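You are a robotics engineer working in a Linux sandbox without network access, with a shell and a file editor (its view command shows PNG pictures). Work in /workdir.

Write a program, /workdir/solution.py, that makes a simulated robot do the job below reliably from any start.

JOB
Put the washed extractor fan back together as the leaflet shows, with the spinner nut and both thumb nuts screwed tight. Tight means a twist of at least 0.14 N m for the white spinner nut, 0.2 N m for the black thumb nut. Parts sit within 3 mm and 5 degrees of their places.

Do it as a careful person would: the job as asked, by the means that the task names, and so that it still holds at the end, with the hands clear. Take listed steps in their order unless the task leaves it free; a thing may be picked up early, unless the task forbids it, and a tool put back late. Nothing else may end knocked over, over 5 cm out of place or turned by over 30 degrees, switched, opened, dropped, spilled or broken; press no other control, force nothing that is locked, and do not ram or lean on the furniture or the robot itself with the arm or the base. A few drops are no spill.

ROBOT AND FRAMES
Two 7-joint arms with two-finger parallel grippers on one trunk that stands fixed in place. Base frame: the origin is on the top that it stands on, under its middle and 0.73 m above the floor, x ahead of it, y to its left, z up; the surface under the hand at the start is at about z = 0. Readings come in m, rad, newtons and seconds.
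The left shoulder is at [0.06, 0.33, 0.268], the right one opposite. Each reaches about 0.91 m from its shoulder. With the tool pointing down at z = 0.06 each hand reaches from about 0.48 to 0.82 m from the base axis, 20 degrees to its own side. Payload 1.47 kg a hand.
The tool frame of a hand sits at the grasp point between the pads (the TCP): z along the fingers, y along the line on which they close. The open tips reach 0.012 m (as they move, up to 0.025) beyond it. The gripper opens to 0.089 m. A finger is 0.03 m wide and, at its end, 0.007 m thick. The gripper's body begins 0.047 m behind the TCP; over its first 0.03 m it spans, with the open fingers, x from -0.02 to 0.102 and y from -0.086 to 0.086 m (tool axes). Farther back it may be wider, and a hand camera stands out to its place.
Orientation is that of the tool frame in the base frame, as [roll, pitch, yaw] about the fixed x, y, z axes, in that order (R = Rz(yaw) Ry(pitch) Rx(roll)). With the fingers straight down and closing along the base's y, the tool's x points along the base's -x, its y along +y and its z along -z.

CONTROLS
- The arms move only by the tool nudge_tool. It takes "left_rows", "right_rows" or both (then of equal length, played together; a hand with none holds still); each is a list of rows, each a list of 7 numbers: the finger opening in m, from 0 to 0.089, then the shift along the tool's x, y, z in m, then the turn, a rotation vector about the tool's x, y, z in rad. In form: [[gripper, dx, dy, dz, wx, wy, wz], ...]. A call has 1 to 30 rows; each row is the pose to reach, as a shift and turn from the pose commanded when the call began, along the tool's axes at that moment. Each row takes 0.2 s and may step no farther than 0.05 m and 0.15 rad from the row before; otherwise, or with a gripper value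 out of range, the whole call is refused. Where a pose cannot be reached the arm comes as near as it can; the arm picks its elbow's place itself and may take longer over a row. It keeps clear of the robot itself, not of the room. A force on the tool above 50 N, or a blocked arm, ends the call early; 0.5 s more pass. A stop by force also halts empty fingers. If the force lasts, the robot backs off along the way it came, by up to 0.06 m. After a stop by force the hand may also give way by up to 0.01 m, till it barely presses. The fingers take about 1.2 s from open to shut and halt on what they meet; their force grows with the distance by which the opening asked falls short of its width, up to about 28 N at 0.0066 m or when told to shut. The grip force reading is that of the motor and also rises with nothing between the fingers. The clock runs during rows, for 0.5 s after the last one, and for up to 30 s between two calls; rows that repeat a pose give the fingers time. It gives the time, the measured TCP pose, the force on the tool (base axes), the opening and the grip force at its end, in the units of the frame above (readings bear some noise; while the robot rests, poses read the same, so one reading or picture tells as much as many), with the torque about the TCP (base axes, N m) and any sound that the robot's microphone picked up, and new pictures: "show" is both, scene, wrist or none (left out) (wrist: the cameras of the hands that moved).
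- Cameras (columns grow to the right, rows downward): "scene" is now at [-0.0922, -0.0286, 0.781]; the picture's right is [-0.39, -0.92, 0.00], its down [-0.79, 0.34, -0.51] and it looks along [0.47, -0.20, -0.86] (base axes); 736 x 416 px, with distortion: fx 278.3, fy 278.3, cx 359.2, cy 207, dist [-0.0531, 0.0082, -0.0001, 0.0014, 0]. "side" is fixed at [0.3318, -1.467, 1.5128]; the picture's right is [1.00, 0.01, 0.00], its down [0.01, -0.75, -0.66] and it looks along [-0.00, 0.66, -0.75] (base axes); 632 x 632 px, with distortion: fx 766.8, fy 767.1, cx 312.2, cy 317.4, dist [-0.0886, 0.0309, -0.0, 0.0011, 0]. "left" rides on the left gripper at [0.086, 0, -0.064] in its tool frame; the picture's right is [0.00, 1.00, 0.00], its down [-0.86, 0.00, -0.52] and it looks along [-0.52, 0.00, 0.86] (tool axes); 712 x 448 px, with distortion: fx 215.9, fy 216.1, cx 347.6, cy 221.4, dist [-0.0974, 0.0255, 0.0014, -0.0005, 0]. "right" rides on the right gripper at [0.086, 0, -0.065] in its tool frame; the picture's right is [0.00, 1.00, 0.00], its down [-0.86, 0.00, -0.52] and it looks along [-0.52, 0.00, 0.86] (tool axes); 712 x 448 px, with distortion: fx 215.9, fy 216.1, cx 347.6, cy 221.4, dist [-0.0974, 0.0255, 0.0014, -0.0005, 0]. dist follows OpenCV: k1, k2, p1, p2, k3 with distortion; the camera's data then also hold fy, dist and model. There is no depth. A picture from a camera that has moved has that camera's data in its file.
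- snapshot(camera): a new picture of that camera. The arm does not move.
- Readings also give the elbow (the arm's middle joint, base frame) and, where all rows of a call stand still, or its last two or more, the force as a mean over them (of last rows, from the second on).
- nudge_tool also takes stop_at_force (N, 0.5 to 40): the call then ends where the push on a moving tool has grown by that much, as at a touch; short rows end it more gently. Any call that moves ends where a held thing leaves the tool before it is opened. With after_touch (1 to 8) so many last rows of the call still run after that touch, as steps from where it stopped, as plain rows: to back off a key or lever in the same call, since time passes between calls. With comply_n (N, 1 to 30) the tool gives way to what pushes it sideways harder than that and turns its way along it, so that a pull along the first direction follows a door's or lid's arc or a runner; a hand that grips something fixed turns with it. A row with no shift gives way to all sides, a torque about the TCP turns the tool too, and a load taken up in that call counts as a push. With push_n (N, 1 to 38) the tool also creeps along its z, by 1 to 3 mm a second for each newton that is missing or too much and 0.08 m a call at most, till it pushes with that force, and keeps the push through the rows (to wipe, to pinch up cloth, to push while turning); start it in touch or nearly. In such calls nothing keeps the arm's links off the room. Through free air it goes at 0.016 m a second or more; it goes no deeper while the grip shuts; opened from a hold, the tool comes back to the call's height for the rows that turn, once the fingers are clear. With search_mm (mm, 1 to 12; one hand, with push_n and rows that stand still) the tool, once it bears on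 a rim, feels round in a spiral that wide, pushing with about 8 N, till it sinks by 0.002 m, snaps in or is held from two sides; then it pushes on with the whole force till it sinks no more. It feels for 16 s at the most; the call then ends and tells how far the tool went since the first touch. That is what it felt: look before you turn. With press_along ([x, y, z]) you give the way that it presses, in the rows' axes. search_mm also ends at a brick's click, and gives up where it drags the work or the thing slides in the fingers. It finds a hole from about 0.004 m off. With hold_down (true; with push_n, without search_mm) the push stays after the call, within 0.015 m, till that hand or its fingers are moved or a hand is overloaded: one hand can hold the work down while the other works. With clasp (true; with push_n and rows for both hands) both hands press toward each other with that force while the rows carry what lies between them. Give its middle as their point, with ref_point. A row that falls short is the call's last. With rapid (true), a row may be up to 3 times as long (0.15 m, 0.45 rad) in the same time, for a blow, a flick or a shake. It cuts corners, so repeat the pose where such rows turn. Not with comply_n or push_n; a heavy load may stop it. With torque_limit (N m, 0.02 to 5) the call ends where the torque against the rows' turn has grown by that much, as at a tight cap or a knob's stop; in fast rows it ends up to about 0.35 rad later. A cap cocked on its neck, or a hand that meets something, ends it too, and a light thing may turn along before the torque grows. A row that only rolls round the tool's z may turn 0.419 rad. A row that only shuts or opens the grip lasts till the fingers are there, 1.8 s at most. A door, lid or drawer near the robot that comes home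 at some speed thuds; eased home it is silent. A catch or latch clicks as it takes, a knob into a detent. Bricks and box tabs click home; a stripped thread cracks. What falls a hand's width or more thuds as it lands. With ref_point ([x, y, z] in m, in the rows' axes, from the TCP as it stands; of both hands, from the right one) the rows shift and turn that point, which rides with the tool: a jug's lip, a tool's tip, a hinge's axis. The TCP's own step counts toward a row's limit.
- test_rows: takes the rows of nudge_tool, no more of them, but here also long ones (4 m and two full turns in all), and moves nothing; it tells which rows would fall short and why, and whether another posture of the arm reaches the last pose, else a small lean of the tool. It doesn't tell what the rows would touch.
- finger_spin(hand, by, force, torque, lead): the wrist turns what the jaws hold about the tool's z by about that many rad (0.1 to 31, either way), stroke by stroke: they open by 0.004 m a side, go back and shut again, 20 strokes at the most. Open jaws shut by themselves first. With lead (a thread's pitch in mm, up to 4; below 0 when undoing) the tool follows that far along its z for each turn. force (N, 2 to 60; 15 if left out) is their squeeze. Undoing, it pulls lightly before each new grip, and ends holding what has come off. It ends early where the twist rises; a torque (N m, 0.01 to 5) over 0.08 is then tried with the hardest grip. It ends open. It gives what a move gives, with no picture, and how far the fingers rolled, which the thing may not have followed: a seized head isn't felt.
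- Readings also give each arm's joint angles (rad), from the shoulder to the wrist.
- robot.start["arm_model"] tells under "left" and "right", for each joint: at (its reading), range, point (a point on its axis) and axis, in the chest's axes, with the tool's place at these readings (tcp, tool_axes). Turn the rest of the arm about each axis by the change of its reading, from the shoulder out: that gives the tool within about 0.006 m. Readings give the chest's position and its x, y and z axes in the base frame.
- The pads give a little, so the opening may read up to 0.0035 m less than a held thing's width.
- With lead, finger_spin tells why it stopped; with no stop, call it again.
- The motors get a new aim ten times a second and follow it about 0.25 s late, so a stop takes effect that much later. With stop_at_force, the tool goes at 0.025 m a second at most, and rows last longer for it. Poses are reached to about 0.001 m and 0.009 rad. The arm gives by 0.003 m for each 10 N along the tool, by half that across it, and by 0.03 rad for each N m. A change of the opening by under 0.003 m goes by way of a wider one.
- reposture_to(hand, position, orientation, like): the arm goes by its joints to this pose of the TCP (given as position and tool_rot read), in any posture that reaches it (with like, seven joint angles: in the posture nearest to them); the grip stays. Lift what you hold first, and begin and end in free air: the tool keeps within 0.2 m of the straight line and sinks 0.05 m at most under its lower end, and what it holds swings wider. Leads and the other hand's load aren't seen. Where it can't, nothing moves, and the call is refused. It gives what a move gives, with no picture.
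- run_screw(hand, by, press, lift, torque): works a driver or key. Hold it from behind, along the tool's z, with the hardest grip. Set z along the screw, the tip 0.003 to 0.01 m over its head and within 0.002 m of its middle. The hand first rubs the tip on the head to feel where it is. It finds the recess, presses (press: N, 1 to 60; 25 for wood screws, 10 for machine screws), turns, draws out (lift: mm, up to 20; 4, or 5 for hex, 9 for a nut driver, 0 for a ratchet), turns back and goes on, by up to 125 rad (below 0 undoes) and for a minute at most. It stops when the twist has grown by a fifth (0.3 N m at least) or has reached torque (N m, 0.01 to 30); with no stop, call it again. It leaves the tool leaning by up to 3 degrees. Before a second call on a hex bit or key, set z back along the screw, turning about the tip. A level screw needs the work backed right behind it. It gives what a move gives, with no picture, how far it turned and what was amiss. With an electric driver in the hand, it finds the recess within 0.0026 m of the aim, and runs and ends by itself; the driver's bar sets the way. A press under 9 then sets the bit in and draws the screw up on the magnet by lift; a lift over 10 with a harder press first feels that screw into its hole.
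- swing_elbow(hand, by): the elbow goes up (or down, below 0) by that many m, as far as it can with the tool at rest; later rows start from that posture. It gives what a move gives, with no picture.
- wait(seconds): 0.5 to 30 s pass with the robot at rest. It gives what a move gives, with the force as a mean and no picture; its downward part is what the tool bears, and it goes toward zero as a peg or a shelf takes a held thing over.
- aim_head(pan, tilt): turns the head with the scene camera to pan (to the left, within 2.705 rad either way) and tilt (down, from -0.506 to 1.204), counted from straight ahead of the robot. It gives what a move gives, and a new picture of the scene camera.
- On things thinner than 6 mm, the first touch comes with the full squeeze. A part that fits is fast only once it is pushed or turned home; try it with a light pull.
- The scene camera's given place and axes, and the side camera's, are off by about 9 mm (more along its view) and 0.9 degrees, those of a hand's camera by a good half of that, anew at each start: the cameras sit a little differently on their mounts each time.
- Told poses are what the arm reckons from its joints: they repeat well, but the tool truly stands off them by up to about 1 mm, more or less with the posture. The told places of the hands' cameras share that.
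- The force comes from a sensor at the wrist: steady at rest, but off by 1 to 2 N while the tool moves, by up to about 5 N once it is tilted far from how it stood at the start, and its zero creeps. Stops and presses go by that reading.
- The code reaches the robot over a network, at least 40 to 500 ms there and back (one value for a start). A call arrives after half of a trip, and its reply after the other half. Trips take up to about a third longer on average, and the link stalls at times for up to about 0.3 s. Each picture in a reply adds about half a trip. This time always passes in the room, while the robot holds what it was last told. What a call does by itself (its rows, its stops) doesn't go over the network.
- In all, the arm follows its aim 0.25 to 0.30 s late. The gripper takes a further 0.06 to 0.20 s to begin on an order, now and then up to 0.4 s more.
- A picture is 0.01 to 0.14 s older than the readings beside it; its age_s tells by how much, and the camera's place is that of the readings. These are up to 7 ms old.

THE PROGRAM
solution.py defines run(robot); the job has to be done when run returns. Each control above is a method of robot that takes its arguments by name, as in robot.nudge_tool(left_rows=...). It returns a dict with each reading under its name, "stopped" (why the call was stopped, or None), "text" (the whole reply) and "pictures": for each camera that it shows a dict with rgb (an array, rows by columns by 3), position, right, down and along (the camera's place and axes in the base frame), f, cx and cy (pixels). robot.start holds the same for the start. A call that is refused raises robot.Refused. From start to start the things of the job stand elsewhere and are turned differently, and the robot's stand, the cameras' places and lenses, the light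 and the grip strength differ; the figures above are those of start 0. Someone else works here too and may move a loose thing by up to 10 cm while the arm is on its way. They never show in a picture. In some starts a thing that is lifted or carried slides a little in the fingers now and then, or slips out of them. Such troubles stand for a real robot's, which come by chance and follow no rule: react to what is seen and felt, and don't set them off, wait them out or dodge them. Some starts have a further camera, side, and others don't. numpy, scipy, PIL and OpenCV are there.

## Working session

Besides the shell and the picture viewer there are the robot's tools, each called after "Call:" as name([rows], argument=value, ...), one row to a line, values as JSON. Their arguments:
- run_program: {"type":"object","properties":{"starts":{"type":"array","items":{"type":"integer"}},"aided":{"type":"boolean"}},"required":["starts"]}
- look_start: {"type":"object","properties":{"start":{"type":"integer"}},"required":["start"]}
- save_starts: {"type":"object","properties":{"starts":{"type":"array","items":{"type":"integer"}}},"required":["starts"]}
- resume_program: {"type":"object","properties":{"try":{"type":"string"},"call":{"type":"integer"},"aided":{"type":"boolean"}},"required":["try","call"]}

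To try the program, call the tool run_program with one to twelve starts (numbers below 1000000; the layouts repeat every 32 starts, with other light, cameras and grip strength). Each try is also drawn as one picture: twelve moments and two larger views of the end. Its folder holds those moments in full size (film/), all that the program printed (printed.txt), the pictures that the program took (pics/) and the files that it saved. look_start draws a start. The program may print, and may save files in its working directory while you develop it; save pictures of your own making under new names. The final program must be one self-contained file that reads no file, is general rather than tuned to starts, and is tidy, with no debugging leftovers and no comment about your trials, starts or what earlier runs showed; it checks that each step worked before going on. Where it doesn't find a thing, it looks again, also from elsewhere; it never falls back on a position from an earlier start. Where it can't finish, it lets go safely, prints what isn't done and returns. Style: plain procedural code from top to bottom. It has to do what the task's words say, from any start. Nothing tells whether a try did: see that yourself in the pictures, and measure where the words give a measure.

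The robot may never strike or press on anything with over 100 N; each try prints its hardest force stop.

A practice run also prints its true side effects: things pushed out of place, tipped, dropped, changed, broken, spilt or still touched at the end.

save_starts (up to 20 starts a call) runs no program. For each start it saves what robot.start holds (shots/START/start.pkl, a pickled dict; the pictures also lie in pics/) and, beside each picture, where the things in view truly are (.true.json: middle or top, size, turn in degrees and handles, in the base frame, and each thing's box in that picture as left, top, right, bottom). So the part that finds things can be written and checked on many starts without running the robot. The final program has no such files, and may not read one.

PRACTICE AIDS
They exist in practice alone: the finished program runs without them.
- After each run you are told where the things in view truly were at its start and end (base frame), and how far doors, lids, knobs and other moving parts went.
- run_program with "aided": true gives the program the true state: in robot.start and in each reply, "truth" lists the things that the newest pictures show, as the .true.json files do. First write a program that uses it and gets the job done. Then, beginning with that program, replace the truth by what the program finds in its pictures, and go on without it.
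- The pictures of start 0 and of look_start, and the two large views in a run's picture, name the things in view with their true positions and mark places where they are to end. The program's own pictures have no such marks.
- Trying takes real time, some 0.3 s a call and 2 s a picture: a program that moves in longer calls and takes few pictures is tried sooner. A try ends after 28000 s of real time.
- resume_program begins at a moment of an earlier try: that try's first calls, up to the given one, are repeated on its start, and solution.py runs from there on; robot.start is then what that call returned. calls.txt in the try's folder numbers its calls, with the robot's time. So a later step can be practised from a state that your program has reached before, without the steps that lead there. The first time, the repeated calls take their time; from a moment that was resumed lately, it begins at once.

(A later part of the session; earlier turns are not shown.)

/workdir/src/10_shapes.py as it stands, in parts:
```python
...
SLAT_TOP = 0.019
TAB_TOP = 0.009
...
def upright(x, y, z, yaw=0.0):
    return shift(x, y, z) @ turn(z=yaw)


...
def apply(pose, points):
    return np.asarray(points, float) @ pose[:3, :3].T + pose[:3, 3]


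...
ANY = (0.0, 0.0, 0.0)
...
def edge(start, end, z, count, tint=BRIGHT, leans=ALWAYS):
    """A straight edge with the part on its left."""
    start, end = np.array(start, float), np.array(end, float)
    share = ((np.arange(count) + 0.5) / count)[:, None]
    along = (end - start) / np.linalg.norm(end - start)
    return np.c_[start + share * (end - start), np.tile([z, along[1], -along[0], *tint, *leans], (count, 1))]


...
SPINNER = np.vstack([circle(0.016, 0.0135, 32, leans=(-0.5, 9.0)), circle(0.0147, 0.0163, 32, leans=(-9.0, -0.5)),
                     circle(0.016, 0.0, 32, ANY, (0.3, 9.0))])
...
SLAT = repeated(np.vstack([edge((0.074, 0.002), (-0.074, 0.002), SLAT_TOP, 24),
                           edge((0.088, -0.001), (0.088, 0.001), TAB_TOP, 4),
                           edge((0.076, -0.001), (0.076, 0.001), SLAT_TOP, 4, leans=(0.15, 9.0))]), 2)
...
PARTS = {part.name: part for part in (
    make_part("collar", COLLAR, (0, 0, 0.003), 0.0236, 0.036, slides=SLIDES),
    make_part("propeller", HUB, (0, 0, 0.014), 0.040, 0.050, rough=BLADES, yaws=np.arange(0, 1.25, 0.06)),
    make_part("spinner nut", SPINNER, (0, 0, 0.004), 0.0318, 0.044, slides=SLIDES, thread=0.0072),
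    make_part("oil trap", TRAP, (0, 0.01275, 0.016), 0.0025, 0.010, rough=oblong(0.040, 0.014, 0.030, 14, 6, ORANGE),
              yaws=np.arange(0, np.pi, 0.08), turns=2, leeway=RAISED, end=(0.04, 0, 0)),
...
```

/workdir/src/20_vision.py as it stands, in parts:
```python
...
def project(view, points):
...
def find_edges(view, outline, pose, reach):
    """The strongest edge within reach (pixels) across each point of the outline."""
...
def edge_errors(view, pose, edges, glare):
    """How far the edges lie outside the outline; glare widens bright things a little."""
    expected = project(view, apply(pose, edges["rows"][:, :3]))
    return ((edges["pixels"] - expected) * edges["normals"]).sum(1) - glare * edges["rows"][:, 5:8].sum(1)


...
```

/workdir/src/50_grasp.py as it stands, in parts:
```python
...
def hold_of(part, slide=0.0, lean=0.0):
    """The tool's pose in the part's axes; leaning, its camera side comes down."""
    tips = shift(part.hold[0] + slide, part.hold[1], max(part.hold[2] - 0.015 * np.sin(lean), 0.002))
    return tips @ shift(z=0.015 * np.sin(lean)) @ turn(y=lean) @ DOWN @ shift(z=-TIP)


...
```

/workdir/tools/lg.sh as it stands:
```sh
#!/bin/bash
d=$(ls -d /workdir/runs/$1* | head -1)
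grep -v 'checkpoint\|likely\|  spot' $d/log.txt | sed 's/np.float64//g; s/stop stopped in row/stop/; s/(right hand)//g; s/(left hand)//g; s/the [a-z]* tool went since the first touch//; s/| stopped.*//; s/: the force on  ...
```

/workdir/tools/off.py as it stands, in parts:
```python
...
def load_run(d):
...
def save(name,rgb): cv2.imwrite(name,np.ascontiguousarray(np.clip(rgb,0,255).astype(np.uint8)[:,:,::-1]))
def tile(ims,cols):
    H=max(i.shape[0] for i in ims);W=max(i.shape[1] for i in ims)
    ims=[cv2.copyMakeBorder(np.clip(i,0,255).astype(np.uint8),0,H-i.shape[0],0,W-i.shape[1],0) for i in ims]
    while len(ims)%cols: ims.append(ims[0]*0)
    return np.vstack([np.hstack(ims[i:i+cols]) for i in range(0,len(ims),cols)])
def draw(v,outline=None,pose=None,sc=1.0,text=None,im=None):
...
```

```bash
cd /workdir && tools/lg.sh 026 200 | tail -90; cat tools/off.py tools/show.py; ls runs
```

```text
[748 c258 v35] settle [(1.03),(0.73),(1.08),(0.82),(0.92),(0.18)]
[750 c259 v35] lowered 6.1 [350.9 -201.4 122.9 -89.8] F[-0.6 -1. 0.4] gap 4.0 stop 3 force
[752 c260 v35] pushed 5.1 [351.8 -201.1 121.9 -90.] F[-1.8 -0.5 4.] gap 4.0
[769 c261 v35] searched -0.7 [350.2 -201. 116.1 -89.5] F[-0.2 -2.4 5.5] gap 4.0 : [-0.0015,-0.0001,-0.0059]
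[773 c264 v36] check [0.9 9.7 12.7 34.1 -2.7 1.3] 0.94 truth [([350,-199],[89,108],0.0,0)]
[773 c264 v36] INSTALL slat 0
[785 c267 v37] choice 0.01 [224.3 -591.5 3.1 -90.] [0. 0. -27.5 0. 0. 0.] of 2
[791 c269 v38] hover [224.4 -591.1 3. -90.] 0.91 truth [([225,-590],[4,23],0.0,0)]
[797 c272 v38] shut [223.7 -591.3 31.6 -89.9] F[-0.5 -0.6 0.6] gap 4.0
[803 c275 v39] track panel [328.3 -200.4 84. 0.4] 0.64 truth [([308,-200],[0,114],0.0,0)]
[803 c275 v39] in hand [0.2 0.7 0. 0. 0.1 -0.2] 0.73 free [0.3 0.8 2.4 0. 2.1 -0.2] 0.69 nominal [328.3 -199.9 110.9 -90.] truth [([328,-199],[111,130],0.0,0)] gap 0.004
[812 c282 v39] settle [(0.73),(0.81),(0.71),(1.57),(1.12),(0.7)]
[814 c283 v39] lowered 6.3 [329.3 -200.3 122.9 -89.9] F[-0.7 -0.8 0.5] gap 4.0 stop 3 force
[816 c284 v39] pushed -0.2 [329.2 -200.5 116.4 -89.9] F[-0.4 -0.6 1.5] gap 4.0
[819 c287 v40] check [-0.6 2.4 -2.8 0.7 4.9 -0.7] 0.86 truth [([330,-199],[89,108],0.0,0)]
[819 c287 v40] INSTALL slat 0
[832 c290 v41] choice 0.01 [246.4 -591.1 2.6 -90.1] [0. 0. -27.5 0. 0. 0.] of 2
[837 c292 v42] hover [245.9 -590.9 4.5 -90.1] 0.91 truth [([246,-590],[4,23],0.0,0)]
[843 c295 v42] shut [246.5 -590.8 30.9 -90.1] F[-0.5 -0.8 0.5] gap 4.0
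[850 c298 v43] track panel [330.1 -200.2 84. -0.1] 0.67 truth [([308,-200],[0,114],0.0,0)]
[850 c298 v43] in hand [1.2 -0.4 -0. -0. 5. 0.4] 0.77 free [2.9 -0.6 13.3 -0. 11.8 0.5] 0.85 nominal [305.7 -200.1 111.2 -89.7] truth [([306,-199],[111,131],0.0,0)] gap 0.004
[859 c305 v43] settle [(0.66),(0.8),(1.46),(0.63),(0.98),(1.15)]
[860 c306 v43] lowered 6.8 [307.4 -199.8 122.7 -89.6] F[-0.6 -0.8 0.2] gap 4.0 stop 3 force
[862 c307 v43] pushed 4.8 [307.8 -200.2 120.7 -89.6] F[-1.1 0. 3.4] gap 4.0
[864 c308 v43] pushed 4.6 [307.9 -200.2 120.5 -89.6] F[-1.3 -0.9 3.5] gap 4.0
[877 c309 v43] searched -0.5 [304.8 -201.3 115.4 -89.9] F[0.3 -1. 1.1] gap 4.0 stop 3 : it sank and bears again,or i : [-0.003,-0.0016,-0.0053] 
[880 c312 v44] check [-2.6 -3.1 -4. -0.1 -0.1 -0.1] 0.8 truth [([305,-199],[89,108],0.0,0)]
[880 c312 v44] INSTALL slat 0
[894 c315 v45] choice 0.0 [312.4 -591.1 2.9 -90.] [0. 0. -27.5 0. 0. 0.] of 2
[899 c317 v46] hover [312.3 -590.8 4.3 -90.1] 0.93 truth [([312,-590],[4,23],0.0,0)]
[905 c320 v46] shut [312.4 -590.6 31.4 -90.] F[-0.4 -0.9 0.5] gap 4.0
[911 c323 v47] track panel [327.6 -201.2 84. -0.1] 0.64 truth [([308,-200],[0,114],0.0,0)]
[911 c323 v47] in hand [1.2 0.3 0. 0. 5.1 0.1] 0.81 free [2. 0.2 8.1 0. 9.1 0.3] 0.77 nominal [286.5 -200.4 113.3 -90.] truth [([286,-200],[113,132],0.0,0)] gap 0.004
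[920 c330 v47] settle [(0.77),(0.5),(1.42),(0.84),(0.78),(0.72)]
[922 c331 v47] lowered 7.1 [283.5 -201.7 123.5 -90.1] F[-0.6 -0.9 1.] gap 4.0 stop 3 force
[924 c332 v47] pushed 6.5 [284.5 -201.2 122.9 -90.2] F[-1.3 -0.6 3.4] gap 4.0
[929 c333 v47] searched 1.0 [284.6 -199.3 117.4 -89.6] F[-0.8 -0.9 0.7] gap 4.0 stop 3 : it sank and bears again,or i : [0.0,0.0019,-0.0054] 
[932 c336 v48] check [-2. 0.6 -3.9 -0. -2.1 0.2] 0.73 truth [([284,-198],[89,108],0.0,0)]
[932 c336 v48] INSTALL slat 0
[945 c339 v49] choice 0.0 [334.4 -591.2 2.5 -90.] [0. 0. -27.5 0. 0. 0.] of 2
[950 c341 v50] hover [334.2 -590.9 4.2 -90.] 0.91 truth [([334,-590],[4,23],0.0,0)]
[956 c344 v50] shut [334.4 -591. 31.4 -90.] F[-0.4 -1. 0.5] gap 4.0
[962 c347 v51] track panel [328.1 -199.9 84. 0.] 0.62 truth [([308,-200],[0,114],0.0,0)]
[962 c347 v51] in hand [0.1 0.1 0. 0. -1.6 0.1] 0.77 free [0.1 0. -0.6 0. -4.1 0.2] 0.92 nominal [260.9 -201. 111.4 -90.] truth [([261,-200],[111,130],0.0,0)] gap 0.004
[964 c348 v51] settle [(0.39)]
[965 c349 v51] lowered 2.2 [262. -199.5 118.6 -90.] F[-0.6 -1. 0.5] gap 4.0 stop 3 force
[967 c350 v51] pushed 1.1 [262.7 -199. 117.5 -89.9] F[-2.2 -2. 4.1] gap 4.0
[971 c353 v52] check [-1.1 0.6 -5.1 0.3 2.2 -0.] 0.88 truth [([263,-198],[89,108],0.0,0)]
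[976 c354 v52] INSTALL clamp bar 0
[984 c357 v53] choice 0.01 [308.9 204.2 11.9 -0.] [-47. 0. -31. 0. 0. 0.] of 2
[989 c359 v54] hover [308.5 203.6 9.7 -0.1] 0.87 truth [([308,203],[12,28],0.0,0)]
[997 c362 v54] shut [262.1 204.1 42.8 0.] F[0. 0.1 0.6] gap 14.1
[1003 c365 v55] track panel [328.6 -198.4 84. -0.4] 0.39 truth [([308,-200],[0,114],0.0,0)]
[1003 c365 v55] in hand [-1.1 -1. 0. 0.2 0.8 0.1] 0.75 free [-0.3 -1. -0.8 0.3 0.8 0.1] 0.82 nominal [326.2 -298. 129.2 -0.3] truth [([325,-298],[129,149],0.0,1)] gap 0.0141
[1008 c368 v55] settle [(1.76),(1.17),(0.49)]
[1010 c369 v55] lowered -1.6 [282.6 -297.1 128.7 -0.7] F[0. -0.1 0.3] gap 14.1 stop 5 force
[1013 c372 v56] check [1.5 -0.6 -0.6 -1.9 0.3 -0.5] 0.73 truth [([328,-298],[98,114],-1.0,0)]
[1013 c372 v56] INSTALL clamp bar 0
[1022 c375 v57] choice 0.01 [308.6 260.2 11.8 -0.] [-47. 0. -31. 0. 0. 0.] of 1
[1028 c377 v58] hover [308.7 259.7 10.5 -0.1] 0.96 truth [([308,259],[12,28],0.0,0)]
[1034 c380 v58] shut [261.4 259.4 42.5 -0.2] F[-0.7 0.2 0.8] gap 14.1
[1040 c383 v59] track panel [328.4 -199.4 84. -0.4] 0.29 truth [([308,-200],[0,114],0.0,0)]
[1042 c385 v60] track panel [381.8 -224.6 84. 2.6] 0.13 truth [([308,-200],[0,114],0.0,0)]
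[1045 c387 v61] track panel [330. -199.5 84. -0.2] 0.31 truth [([308,-200],[0,114],0.0,0)]
[1045 c387 v61] TROUBLE the panel is not where it was [282. -100.7 159.3 0.] F[-0.8 0.4 -0.9] gap 14.1 [([329,-101],[128,147],0.0,1),([328,-298],[98,114],-1.0,0)]
[1048 c388 v61] INSTALL clamp bar 1
[1050 c390 v62] track panel [329.6 -200.1 84. -0.2] 0.27 truth [([308,-200],[0,114],0.0,0)]
[1050 c390 v62] TROUBLE the panel is not where it was [281.9 -99.7 159.4 0.] F[-0.9 0.3 -1.] gap 14.1 [([329,-100],[128,147],0.0,1),([328,-298],[98,114],-1.0,0)]
[1052 c391 v62] INSTALL clamp bar 2
[1054 c393 v63] track panel [328.7 -199.8 84. -0.2] 0.3 truth [([308,-200],[0,114],0.0,0)]
[1057 c395 v64] track panel [380.9 -228.9 84. 0.9] 0.16 truth [([308,-200],[0,114],0.0,0)]
[1060 c397 v65] track panel [328.6 -199.7 84. -0.2] 0.3 truth [([308,-200],[0,114],0.0,0)]
[1060 c397 v65] TROUBLE the panel does not stay put [282.1 -100.7 159.8 -0.1] F[-0.9 0.5 -1.] gap 14.1 [([329,-101],[128,146],0.0,0),([328,-298],[98,114],-1.0,0)]
[1062 c398 v65] INSTALL clamp bar 3
[1063 c400 v66] track panel [379.7 -225.3 84. 1.7] 0.11 truth [([308,-200],[0,114],0.0,0)]
[1066 c402 v67] track panel [328.6 -199.5 84. 0.1] 0.27 truth [([308,-200],[0,114],0.0,0)]
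[1069 c404 v68] track panel [376.5 -228.6 84. 0.7] 0.15 truth [([308,-200],[0,114],0.0,0)]
[1069 c404 v68] TROUBLE the panel does not stay put [333.6 -126.8 159.5 -0.2] F[-0.9 0.2 -0.9] gap 14.1 [([380,-127],[128,147],0.0,1),([328,-298],[98,114],-1.0,0)]
[1071 c405 v68] INSTALL clamp bar 4
[1072 c407 v69] track panel [328.9 -200.2 84. -0.6] 0.28 truth [([308,-200],[0,114],0.0,0)]
[1072 c407 v69] TROUBLE the panel is not where it was [281.8 -101.1 159.9 -0.2] F[-1.1 0.4 -1.1] gap 14.1 [([329,-101],[128,146],0.0,1),([328,-298],[98,114],-1.0,0)]
the oil trap does not go into its place; trying again
the oil trap does not go into its place; trying again
the oil trap does not go into its place; trying again
the panel is not where it was; trying again
the panel is not where it was; trying again
the panel does not stay put; trying again
the panel does not stay put; trying again
the panel is not where it was; trying again
Not done: the clamp bar is not in place
import glob,json,pickle,numpy as np,cv2,sys,os
np.set_printoptions(suppress=True,linewidth=200)
exec(''.join(open(f).read() for f in sorted(glob.glob('/workdir/src/[0-9]*.py'))))
def dbg(*a): print(*a)
def mm6(T): return np.round(as_step(T)*[1000,1000,1000,57.3,57.3,57.3],1)
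def mm(T): return np.round(np.r_[T[:3,3]*1000,np.degrees(yaw_of(T))],1)
def load_run(d):
    d=glob.glob(f'/workdir/runs/{d}*')[0]
    V=pickle.load(open(d+'/views.pkl','rb'))
    fs=[f for f in sorted(glob.glob(d+'/pics/*.json'),key=lambda f:int(os.path.basename(f).split('_')[0])) if ('left' in f or 'right' in f) and 'true' not in f]
    J=[(f,json.load(open(f))) for f in fs]
    k=0
    for v in V:
        while not(v['hand'] in os.path.basename(J[k][0]) and np.allclose(J[k][1]['position'],v['told'][:3,3],atol=2e-5)): k+=1
        v['file']=J[k][0].replace('.json','.png'); k+=1
        v['rgb']=cv2.imread(v['file'])[:,:,::-1].copy()
        v['image']=cv2.GaussianBlur(v['rgb'].astype(np.float32),(0,0),0.6)
        MOUNT[v['hand']]=v['mount']
    return V
def true_things(start):
    th={}
    for f in glob.glob(f'/workdir/shots/{start%32}/pics/*.true.json'):
        for t in json.load(open(f))['things']: th[(t['name'],tuple(t['centre']))]=t
    return list(th.values())
def save(name,rgb): cv2.imwrite(name,np.ascontiguousarray(np.clip(rgb,0,255).astype(np.uint8)[:,:,::-1]))
def tile(ims,cols):
    H=max(i.shape[0] for i in ims);W=max(i.shape[1] for i in ims)
    ims=[cv2.copyMakeBorder(np.clip(i,0,255).astype(np.uint8),0,H-i.shape[0],0,W-i.shape[1],0) for i in ims]
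    while len(ims)%cols: ims.append(ims[0]*0)
    return np.vstack([np.hstack(ims[i:i+cols]) for i in range(0,len(ims),cols)])
def draw(v,outline=None,pose=None,sc=1.0,text=None,im=None):
    if im is None: im=cv2.resize(v['rgb'],None,fx=sc,fy=sc,interpolation=cv2.INTER_CUBIC if sc>=1 else cv2.INTER_AREA)
    if outline is not None:
        P=apply(pose,outline[:,:3]); uv=(project(v,P)+.5)*sc-.5; ok=in_sight(v,P)
        for (a,b),o in zip(uv,ok):
            if abs(a)<5000 and abs(b)<5000: cv2.circle(im,(int(round(a)),int(round(b))),0 if sc<2 else 1,(255,0,0) if o else (0,0,255),-1)
    if text is not None: cv2.putText(im,str(text),(3,14),0,0.5,(255,255,0),1)
    return im
import sys
exec(open('/workdir/tools/off.py').read())
run=sys.argv[1]; V=load_run(run)
idx=eval(sys.argv[2]) if len(sys.argv)>2 and sys.argv[2]!='-' else range(len(V))
sc=float(sys.argv[3]) if len(sys.argv)>3 else 1.0
cols=int(sys.argv[4]) if len(sys.argv)>4 else 2
crop=eval(sys.argv[5]) if len(sys.argv)>5 else None
ims=[]
for i in idx:
    v=dict(V[i])
    if crop: v['rgb']=v['rgb'][crop[1]:crop[3],crop[0]:crop[2]]
    ims.append(draw(v,sc=sc,text=f"{i} {v['tag']}"))
save('/workdir/v/a.png',tile(ims,cols))
003_start0
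004_start0
005_start0
006_start0
007_start0
007_start19
008_start3
009_start3
010_start3
011_start3
012_start3
013_start3
014_start3
015_start3
016_start3
017_start3
018_start3
019_start3
020_start3
021_start3
022_start3
023_start3
024_start12
024_start14
024_start19
024_start26
025_start4
026_start4
```

View /workdir/start0/pics/000_scene.png

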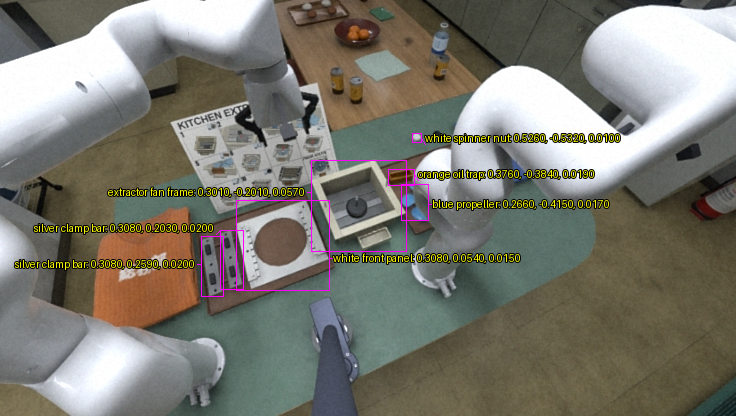

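```bash
cd /workdir && python3 tools/show.py 026 "[55,59,51,52]" 1.2 2
```

```text
(no output)
```

View /workdir/v/a.png

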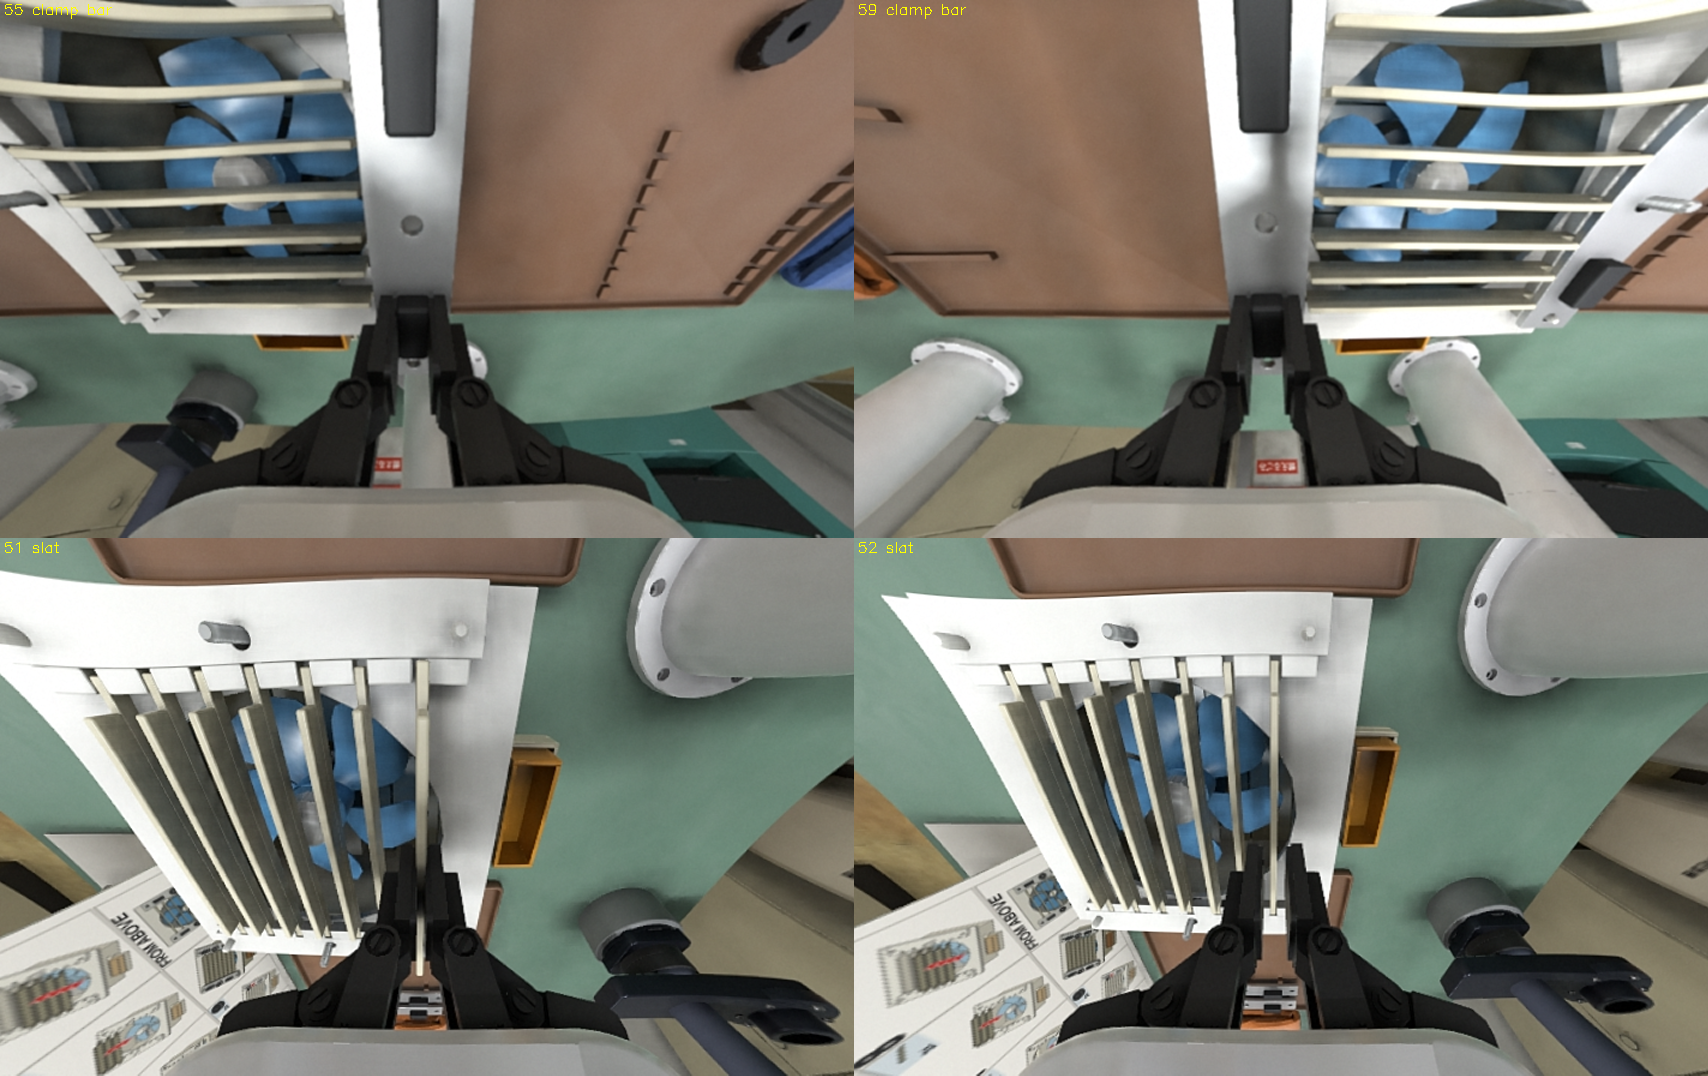

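```bash
cd /workdir && tools/lg.sh 026 200 | head -62; ls runs/026_start4; grep -n "meet the robot\|out of reach" runs/026_start4/calls_full.txt | cut -c1-260 | head -8; head -c 600 runs/026_start4/calls.txt; sed -n '70,76p' runs/026_start4/calls.txt | cut -c1-150
```

```text
[151 c73 v-1] INSTALL spinner nut 0
[158 c76 v0] choice 0.01 [510. -616. 2.3 -90.] [0. 0. -28.5 0. 0. 0.] of 567
[164 c78 v1] hover [510.3 -615.6 -0.1 -90.] 0.8 truth [([511,-614],[0,20],248.0,0)]
[170 c81 v1] shut [509.8 -615.6 28.5 -90.1] F[0.2 0.1 0.1] gap 31.7
[179 c85 v2] track frame [328.9 -201.2 0. -0.1] 0.91 truth [([307,-200],[0,114],0.0,0)]
[179 c85 v2] in hand [-3.6 0.6 -0. 0. 0. -0.] 0.63 free [-4. 0.7 0.6 -0. -4.1 0.] 0.8 nominal [328.9 -201.1 89.4 45.8] truth [([328,-202],[90,110],24.0,0)] gap 0.0317
[183 c88 v2] settle [(0.77),(0.77),(0.41)]
[184 c89 v2] lowered 11.0 [331.6 -197.9 105.5 45.7] F[0.1 -0.1 0.3] gap 31.7 stop 3 force
[186 c90 v2] pushed 8.3 [330.3 -199. 102.8 45.7] F[-4. -3.2 6.6] gap 31.7
[191 c91 v2] turned [327.6 -198.6 73.7 -68.5] [329.6 -201.8 102.2 -68.5] F[-5.7 6.4 3.3] gap 31.7
[192 c92 v2] pulled [327.6 -198.5 73.7 -68.5] [329.6 -201.8 102.2 -68.5] F[-2.7 4.1 -0.2] gap 31.7 stop 1 force
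[197 c96 v2] settle [(2.79),(1.27),(0.15)]
[263 c97 v2] spun {'by': 31.0,'lead': 1.25} [328.6 -200.2 102.5 -178.8] F[0.2 -0.2 0.2] gap 46.7 fingers rolled: 17.628 | strokes: 7
[328 c98 v2] spun {'by': 25.132741228718295,'lead': 1.25} [329. -200.1 100.7 -179.9] F[-0.1 -0.2 0.5] gap 47.2 fingers rolled: 15.708 | strokes: 6
[354 c99 v2] spun {'by': 16.084954386379714,'lead': 1.25} [329. -200.3 100.7 -73.7] F[-0.1 -0.5 0.3] gap 46.1 stop the twist at the wrist rose to the torque asked for fingers rolled: 1.885 | strokes: 
[367 c100 v2] spun {'by': 6.0,'lead': 0.01} [329. -200.3 100.7 -76.1] F[-0.4 -0.5 0.2] gap 47.2 stop the twist at the wrist rose to the torque asked for fingers rolled: 0.017 | strokes: 2 
[368 c102 v3] check [0. 0.1 -0.2 0. 0. -0.] 0.66 truth [([329,-200],[66,87],28.0,0)]
[368 c102 v3] INSTALL oil trap 0
[376 c105 v4] choice 0.02 [389.3 -626.8 1.5 -143.3] [0. -12.7 -40.5 0. 0. 0.] of 2
[381 c107 v5] hover [388.9 -626.7 3.2 -143.1] 0.65 truth [([389,-626],[4,34],-53.0,0)]
[387 c110 v5] shut [395.6 -637.5 44.7 -143.2] F[-0.2 -0.4 0.2] gap 2.9
[398 c114 v6] track frame [329.3 -201.5 0. -0.1] 0.9 truth [([308,-200],[0,114],0.0,0)]
[398 c114 v6] in hand [-2.6 -0.2 0. 0. -0.5 0.] 0.66 free [-2.9 -0.3 -0. -0. -0.6 0.2] 0.63 nominal [195.8 -201.4 69.6 89.9] truth [([195,-202],[70,100],180.0,0)] gap 0.0029
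[401 c115 v6] settle [(0.16)]
[402 c116 v6] lowered 12.8 [184. -197.7 97.5 89.9] F[-0.1 -0.6 0.1] gap 2.9
[403 c117 v6] pushed 11.7 [184. -197.9 96.4 89.9] F[-0.2 -0.6 0.] gap 2.9
[416 c118 v6] searched 11.8 [184. -197.8 96.5 89.9] F[-0.3 -0.5 0.2] gap 2.9 right hand out of reach,approached as far as the arm can: row 1,2,3 (row 1: the arm wou
[417 c119 v6] pushed 11.8 [184. -197.8 96.5 89.9] F[-0.1 -0.6 0.1] gap 2.9
[430 c120 v6] searched 10.8 [184.1 -197.9 95.5 89.9] F[-0.2 -0.9 0.3] gap 2.9 right hand out of reach,approached as far as the arm can: row 1,2,3 (row 1: the arm wou
[430 c120 v6] TROUBLE the oil trap does not go into its place [184.1 -197.9 95.5 89.9] F[-0.2 -0.9 0.3] gap 2.9 [([196,-199],[55,85],180.0,0)]
[432 c121 v6] INSTALL oil trap 1
[434 c123 v7] track frame [329.2 -201.3 0. -0.] 0.93 truth [([308,-200],[0,114],0.0,0)]
[434 c123 v7] in hand [0.1 0.1 0. 0. -0.3 0.2] 0.66 free [-0.3 0.1 -0. -0. -0.4 0.3] 0.74 nominal [196.5 -201.9 70.1 89.9] truth [([196,-200],[70,101],180.0,1)] gap 0.0029
[440 c127 v7] settle [(0.4),(0.9),(1.13),(0.48)]
[441 c128 v7] lowered 16.1 [183.7 -198.4 100.8 90.4] F[-0.1 -0.6 0.1] gap 2.9
[442 c129 v7] pushed 16.1 [183.7 -198.4 100.8 90.4] F[-0.1 -0.8 0.2] gap 2.9
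[455 c130 v7] searched 14.8 [184.1 -198.1 99.5 90.4] F[-0.1 -0.6 0.2] gap 2.9 right hand out of reach,approached as far as the arm can: row 1,2,3 (row 1: the arm wou
[456 c131 v7] pushed 14.8 [184.1 -198.1 99.5 90.4] F[-0.2 -0.7 0.2] gap 2.9
[469 c132 v7] searched 14.8 [184.1 -198.1 99.5 90.4] F[-0.4 -0.8 0.4] gap 2.9 right hand out of reach,approached as far as the arm can: row 1,2,3 (row 1: the arm wou
[469 c132 v7] TROUBLE the oil trap does not go into its place [184.1 -198.1 99.5 90.4] F[-0.4 -0.8 0.4] gap 2.9 [([196,-199],[58,89],180.0,1)]
[471 c133 v7] INSTALL oil trap 2
[473 c135 v8] track frame [329.4 -201.3 0. -0.1] 0.83 truth [([308,-200],[0,114],0.0,0)]
[473 c135 v8] in hand [-0.2 0.1 0. -0. 0.2 -0.1] 0.69 free [-0.1 0.1 -0.2 0. 0.1 -0.] 0.69 nominal [196.1 -201.8 70. 89.7] truth [([196,-200],[70,101],180.0,1)] gap 0.0029
[480 c140 v8] settle [(0.59),(0.5),(0.54),(0.68),(0.54)]
[481 c141 v8] lowered 13.9 [184. -197.5 98.6 89.9] F[0. -0.6 0.4] gap 2.9
[482 c142 v8] pushed 13.9 [184. -197.6 98.6 89.8] F[0. -0.6 0.4] gap 2.9
[496 c143 v8] searched 12.8 [183.9 -198.1 97.5 89.8] F[-0.2 -0.8 0.5] gap 2.9 right hand out of reach,approached as far as the arm can: row 1,2,3 (row 1: the arm wou
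[497 c144 v8] pushed 12.8 [183.9 -198.1 97.5 89.8] F[-0.2 -0.8 0.5] gap 2.9
[510 c145 v8] searched 12.8 [183.9 -198. 97.5 89.8] F[-0.2 -0.6 0.4] gap 2.9 right hand out of reach,approached as far as the arm can: row 1,2,3 (row 1: the arm wou
[510 c145 v8] TROUBLE the oil trap does not go into its place [183.9 -198. 97.5 89.8] F[-0.2 -0.6 0.4] gap 2.9 [([196,-199],[56,87],180.0,1)]
[512 c146 v8] INSTALL oil trap 3
[513 c148 v9] track frame [329. -201.6 0. -0.1] 0.9 truth [([308,-200],[0,114],0.0,0)]
[513 c148 v9] in hand [-0.2 -0.2 -0. -0. -0.7 0.3] 0.69 free [-0.3 -0.2 0.2 -0. -0.6 0.3] 0.66 nominal [196.5 -201.4 70.5 90.] truth [([196,-200],[70,101],180.0,1)] gap 0.0029
[517 c150 v9] settle [(0.46),(0.45)]
[519 c151 v9] lowered 11.9 [184.1 -197.9 96.6 90.5] F[-0.2 -1.1 1.3] gap 2.9 stop 3 force
[521 c152 v9] pushed 11.6 [184.2 -198.1 96.3 90.4] F[-1.4 -2.7 3.7] gap 2.9
[525 c153 v9] searched -0.1 [184. -197.4 84.5 90.7] F[-0.1 -0.7 1.2] gap 2.9 stop 3 : it sank and bears again,or i : [-0.0002,0.0006,-0.0118] 
[528 c156 v10] check [0.8 0.9 -0.4 2.5 -0.3 0.7] 0.82 truth [([197,-199],[44,74],181.0,0)]
[571 c178 v20] frame left [330.1 -199.4 0. -0.] [1.7 2. 2.2 -0.6 0.3 0.4]
[571 c178 v20] INSTALL panel 0
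[581 c181 v21] choice 0.41 [309.2 54.8 4.7 -0.1] [0. -97. -30.5 0. 0. 0.] of 1
[586 c183 v22] hover [309.1 54.8 4.3 -0.] 0.75 truth [([308,54],[4,27],0.0,0)]
calls.txt
calls_full.txt
ck_10.pkl
ck_11.pkl
ck_12.pkl
ck_13.pkl
ck_14.pkl
ck_15.pkl
ck_16.pkl
ck_3.pkl
ck_4.pkl
ck_5.pkl
ck_6.pkl
ck_7.pkl
ck_8.pkl
ck_9.pkl
film
film.png
log.txt
pics
printed.txt
solution.py
views.pkl
787:right hand out of reach, approached as far as the arm can: row 2 (row 2: the arm would meet the robot's body; short by 0.006 m and 0.0 rad)
810:right hand out of reach, approached as far as the arm can: row 1 (row 1: the arm would meet the robot's body; short by 0.0 m and 0.0 rad)
835:right hand out of reach, approached as far as the arm can: row 1, 2, 3 (row 1: the arm would meet the robot's body; short by 0.0 m and 0.0 rad)
858:right hand out of reach, approached as far as the arm can: row 1 (row 1: the arm would meet the robot's body; short by 0.0 m and 0.0 rad)
883:right hand out of reach, approached as far as the arm can: row 1, 2, 3 (row 1: the arm would meet the robot's body; short by 0.0 m and 0.0 rad)
1040:right hand out of reach, approached as far as the arm can: row 1 (row 1: the arm would meet the robot's body; short by 0.004 m and 0.0 rad)
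1063:right hand out of reach, approached as far as the arm can: row 1 (row 1: the arm would meet the robot's body; short by 0.0 m and 0.0 rad)
1088:right hand out of reach, approached as far as the arm can: row 1, 2, 3 (row 1: the arm would meet the robot's body; short by 0.0 m and 0.0 rad)
1 3.7 s nudge_tool
2 8.7 s nudge_tool
3 12.7 s nudge_tool
4 17.4 s nudge_tool
5 17.8 s snapshot
6 20.8 s nudge_tool
7 21.2 s snapshot
8 23.4 s nudge_tool
9 23.9 s snapshot
10 26.2 s nudge_tool
11 26.7 s snapshot
12 29.7 s nudge_tool
13 30.1 s snapshot
14 32.3 s nudge_tool
15 32.8 s snapshot
16 35.0 s nudge_tool
17 35.5 s snapshot
18 37.7 s nudge_tool
19 38.1 s snapshot
20 43.9 s nudge_tool
21 44.3 s snapshot
22 47.6 s nudge_tool
23 48.0 s snapshot
24 49.8 s nudge_tool
25 50.3 s snapshot
26 52.3 s nudge_tool
27 52.7 s snapshot
28 56.0 s nudge_tool
29 56.4 s snapshot
30 64.4 s nudge_tool
31 66.670 147.6 s nudge_tool
71 148.9 s nudge_tool
72 150.5 s nudge_tool
73 150.9 s snapshot
74 158.4 s nudge_tool
75 158.8 s snapshot
76 160.3 s test_rows
```

```bash
cd /workdir && cat tools/sub.py && cat > /tmp/t1.py <<'EOF'
exec(open('/workdir/tools/off.py').read())
V=load_run('026')
# slat in hand: measure the ends along the middle line
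for i in (27,31,35,39,43,47,51):
    v=V[i]
    held=np.linalg.inv(hold_of(PARTS['slat']))
    P=v['tool']@held
    out=[]
    for name,O in (('tab',edge((0.088,-0.001),(0.088,0.001),TAB_TOP,3,ANY)),('blade',edge((0.075,-0.001),(0.075,0.001),SLAT_TOP,3,ANY))):
        e=find_edges(v,O,P,6)
        out.append((name,np.round(edge_errors(v,P,e,0),1)))
    O=edge((0.07,0.002),(0.02,0.002),SLAT_TOP,6); O2=edge((0.02,-0.002),(0.07,-0.002),SLAT_TOP,6)
    print(i,out,[np.round(edge_errors(v,P,find_edges(v,o,P,4),0),1) for o in (O,O2)])
ims=[]
for i in (39,43,47,51):
    v=V[i]; held=np.linalg.inv(hold_of(PARTS['slat'])); P=v['tool']@held
    im=draw(v,SLAT,P,sc=5)[70*5:190*5,310*5:390*5]; ims.append(im)
save('/workdir/v/a.png',tile(ims,4))
EOF
python3 /tmp/t1.py
```

```text
def sub(f,a,b):
    f='/workdir/src/'+f; s=open(f).read(); assert s.count(a)==1,(f,a,s.count(a)); open(f,'w').write(s.replace(a,b))
def setfn(f,name,new):
    import re
    f='/workdir/src/'+f; s=open(f).read(); i=s.index('def '+name+'('); m=re.search(r'\n\n\n(?=\S)',s[i:]); j=i+m.start() if m else len(s.rstrip('\n'))
    open(f,'w').write(s[:i]+new.strip('\n')+s[j:])
27 [('tab', array([2.3, 2.4, 0.9])), ('blade', array([-1.5, -1.5, -1.4]))] [array([-3.7, -2.9, -1.8, -1.8, -1. , -1. ]), array([ 1.6, -0.9, -0.3,  1.6,  1.6])]
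31 [('tab', array([-0.4, -0.4,  6.3])), ('blade', array([ 2.1,  1.9, -6.3]))] [array([-3. , -1.9, -1.8, -2.8, -1.1]), array([ 1.5,  2.9, -0.2,  2.2,  2.2,  1.8])]
35 [('tab', array([3.4, 3.2, 3.2])), ('blade', array([-2.5, -2.6, -2.1]))] [array([-0.6, -0.6, -0.2, -1.2, -1.2,  0.1]), array([ 0.5, -0.1, -0.7,  0.7,  0.3, -0. ])]
39 [('tab', array([-0.1,  0.1,  0.2])), ('blade', array([-5.2, -5.1,  1.7]))] [array([-1.2, -1.1, -1.1, -2. , -1.7, -0.9]), array([ 1.2, -0.5, -0.6,  1.2,  1.3,  1.2])]
43 [('tab', array([1.5, 2.4, 2.5])), ('blade', array([-1.9, -1.9, -1.6]))] [array([-0.1, -0.1, -0. ,  0.6,  0.6,  0.5]), array([ 0.3, -1.5, -1.7, -0. ,  0. , -0.3])]
47 [('tab', array([2.3, 1.7, 3.1])), ('blade', array([-1.2, -1.1, -0.9]))] [array([-1.5, -1.4, -1.2, -1. , -2.2, -1. ]), array([ 1.4, -0.2, -0.4,  1.1,  1.4,  1.4])]
51 [('tab', array([2.6, 2.6, 0.1])), ('blade', array([-3.3,  3.1,  3. ]))] [array([-2.2, -0.7, -0.4, -0.2, -0.5,  0. ]), array([ 0.5,  0.2, -0.2,  0.8,  0.5,  0.1])]
```

View /workdir/v/a.png

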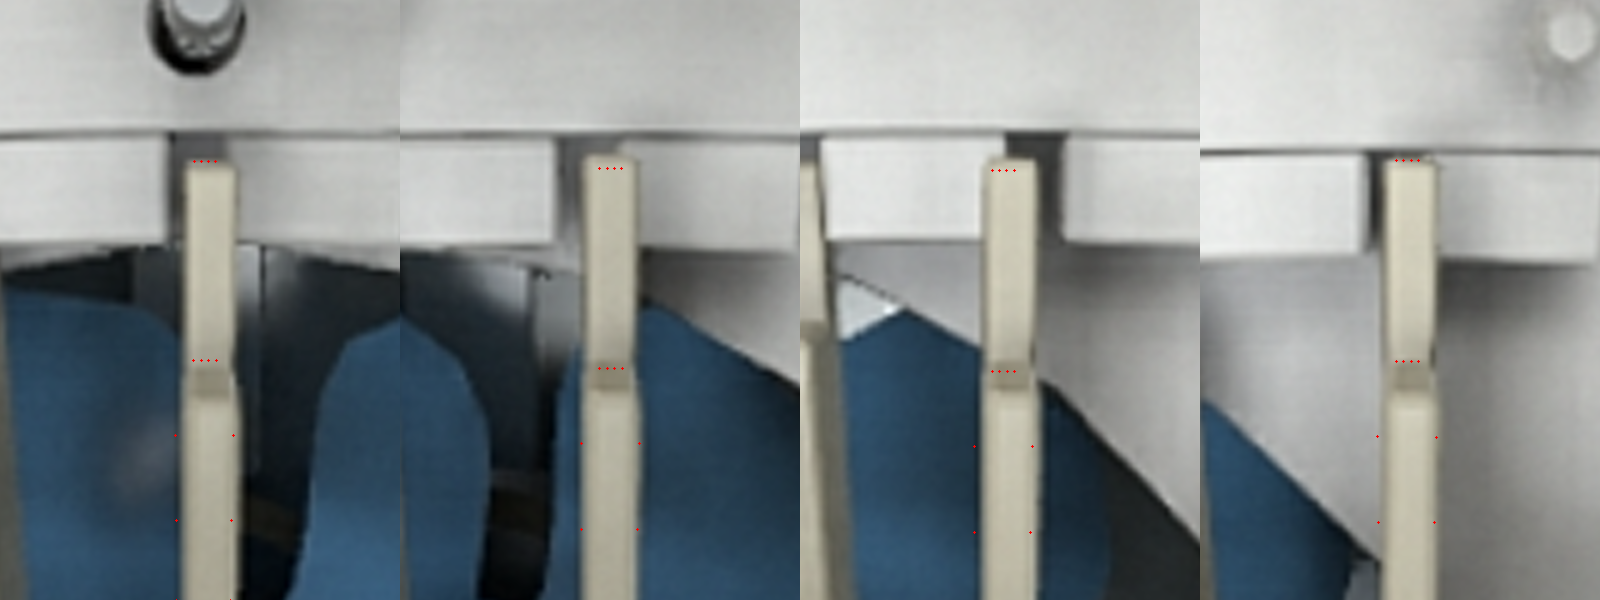

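```bash
cd /workdir && cat > /tmp/t1.py <<'EOF'
exec(open('/workdir/tools/off.py').read())
V=load_run('026')
ims=[]
part=PARTS['spinner nut']
for i,P in ((2,upright(.3279,-.2012,.0894,0.8)),(1,upright(.5103,-.6156,0.0)),(3,upright(.3289,-.2005,.066)),(0,upright(.5103,-.6156,0.0))):
    v=V[i]
    c=project(v,apply(P,[0,0,.01])).astype(int)
    im=draw(v,SPINNER,P,sc=6)[(c[1]-45)*6:(c[1]+45)*6,(c[0]-40)*6:(c[0]+40)*6]; ims.append(im)
save('/workdir/v/a.png',tile(ims,4))
EOF
python3 /tmp/t1.py
```

```text
(no output)
```

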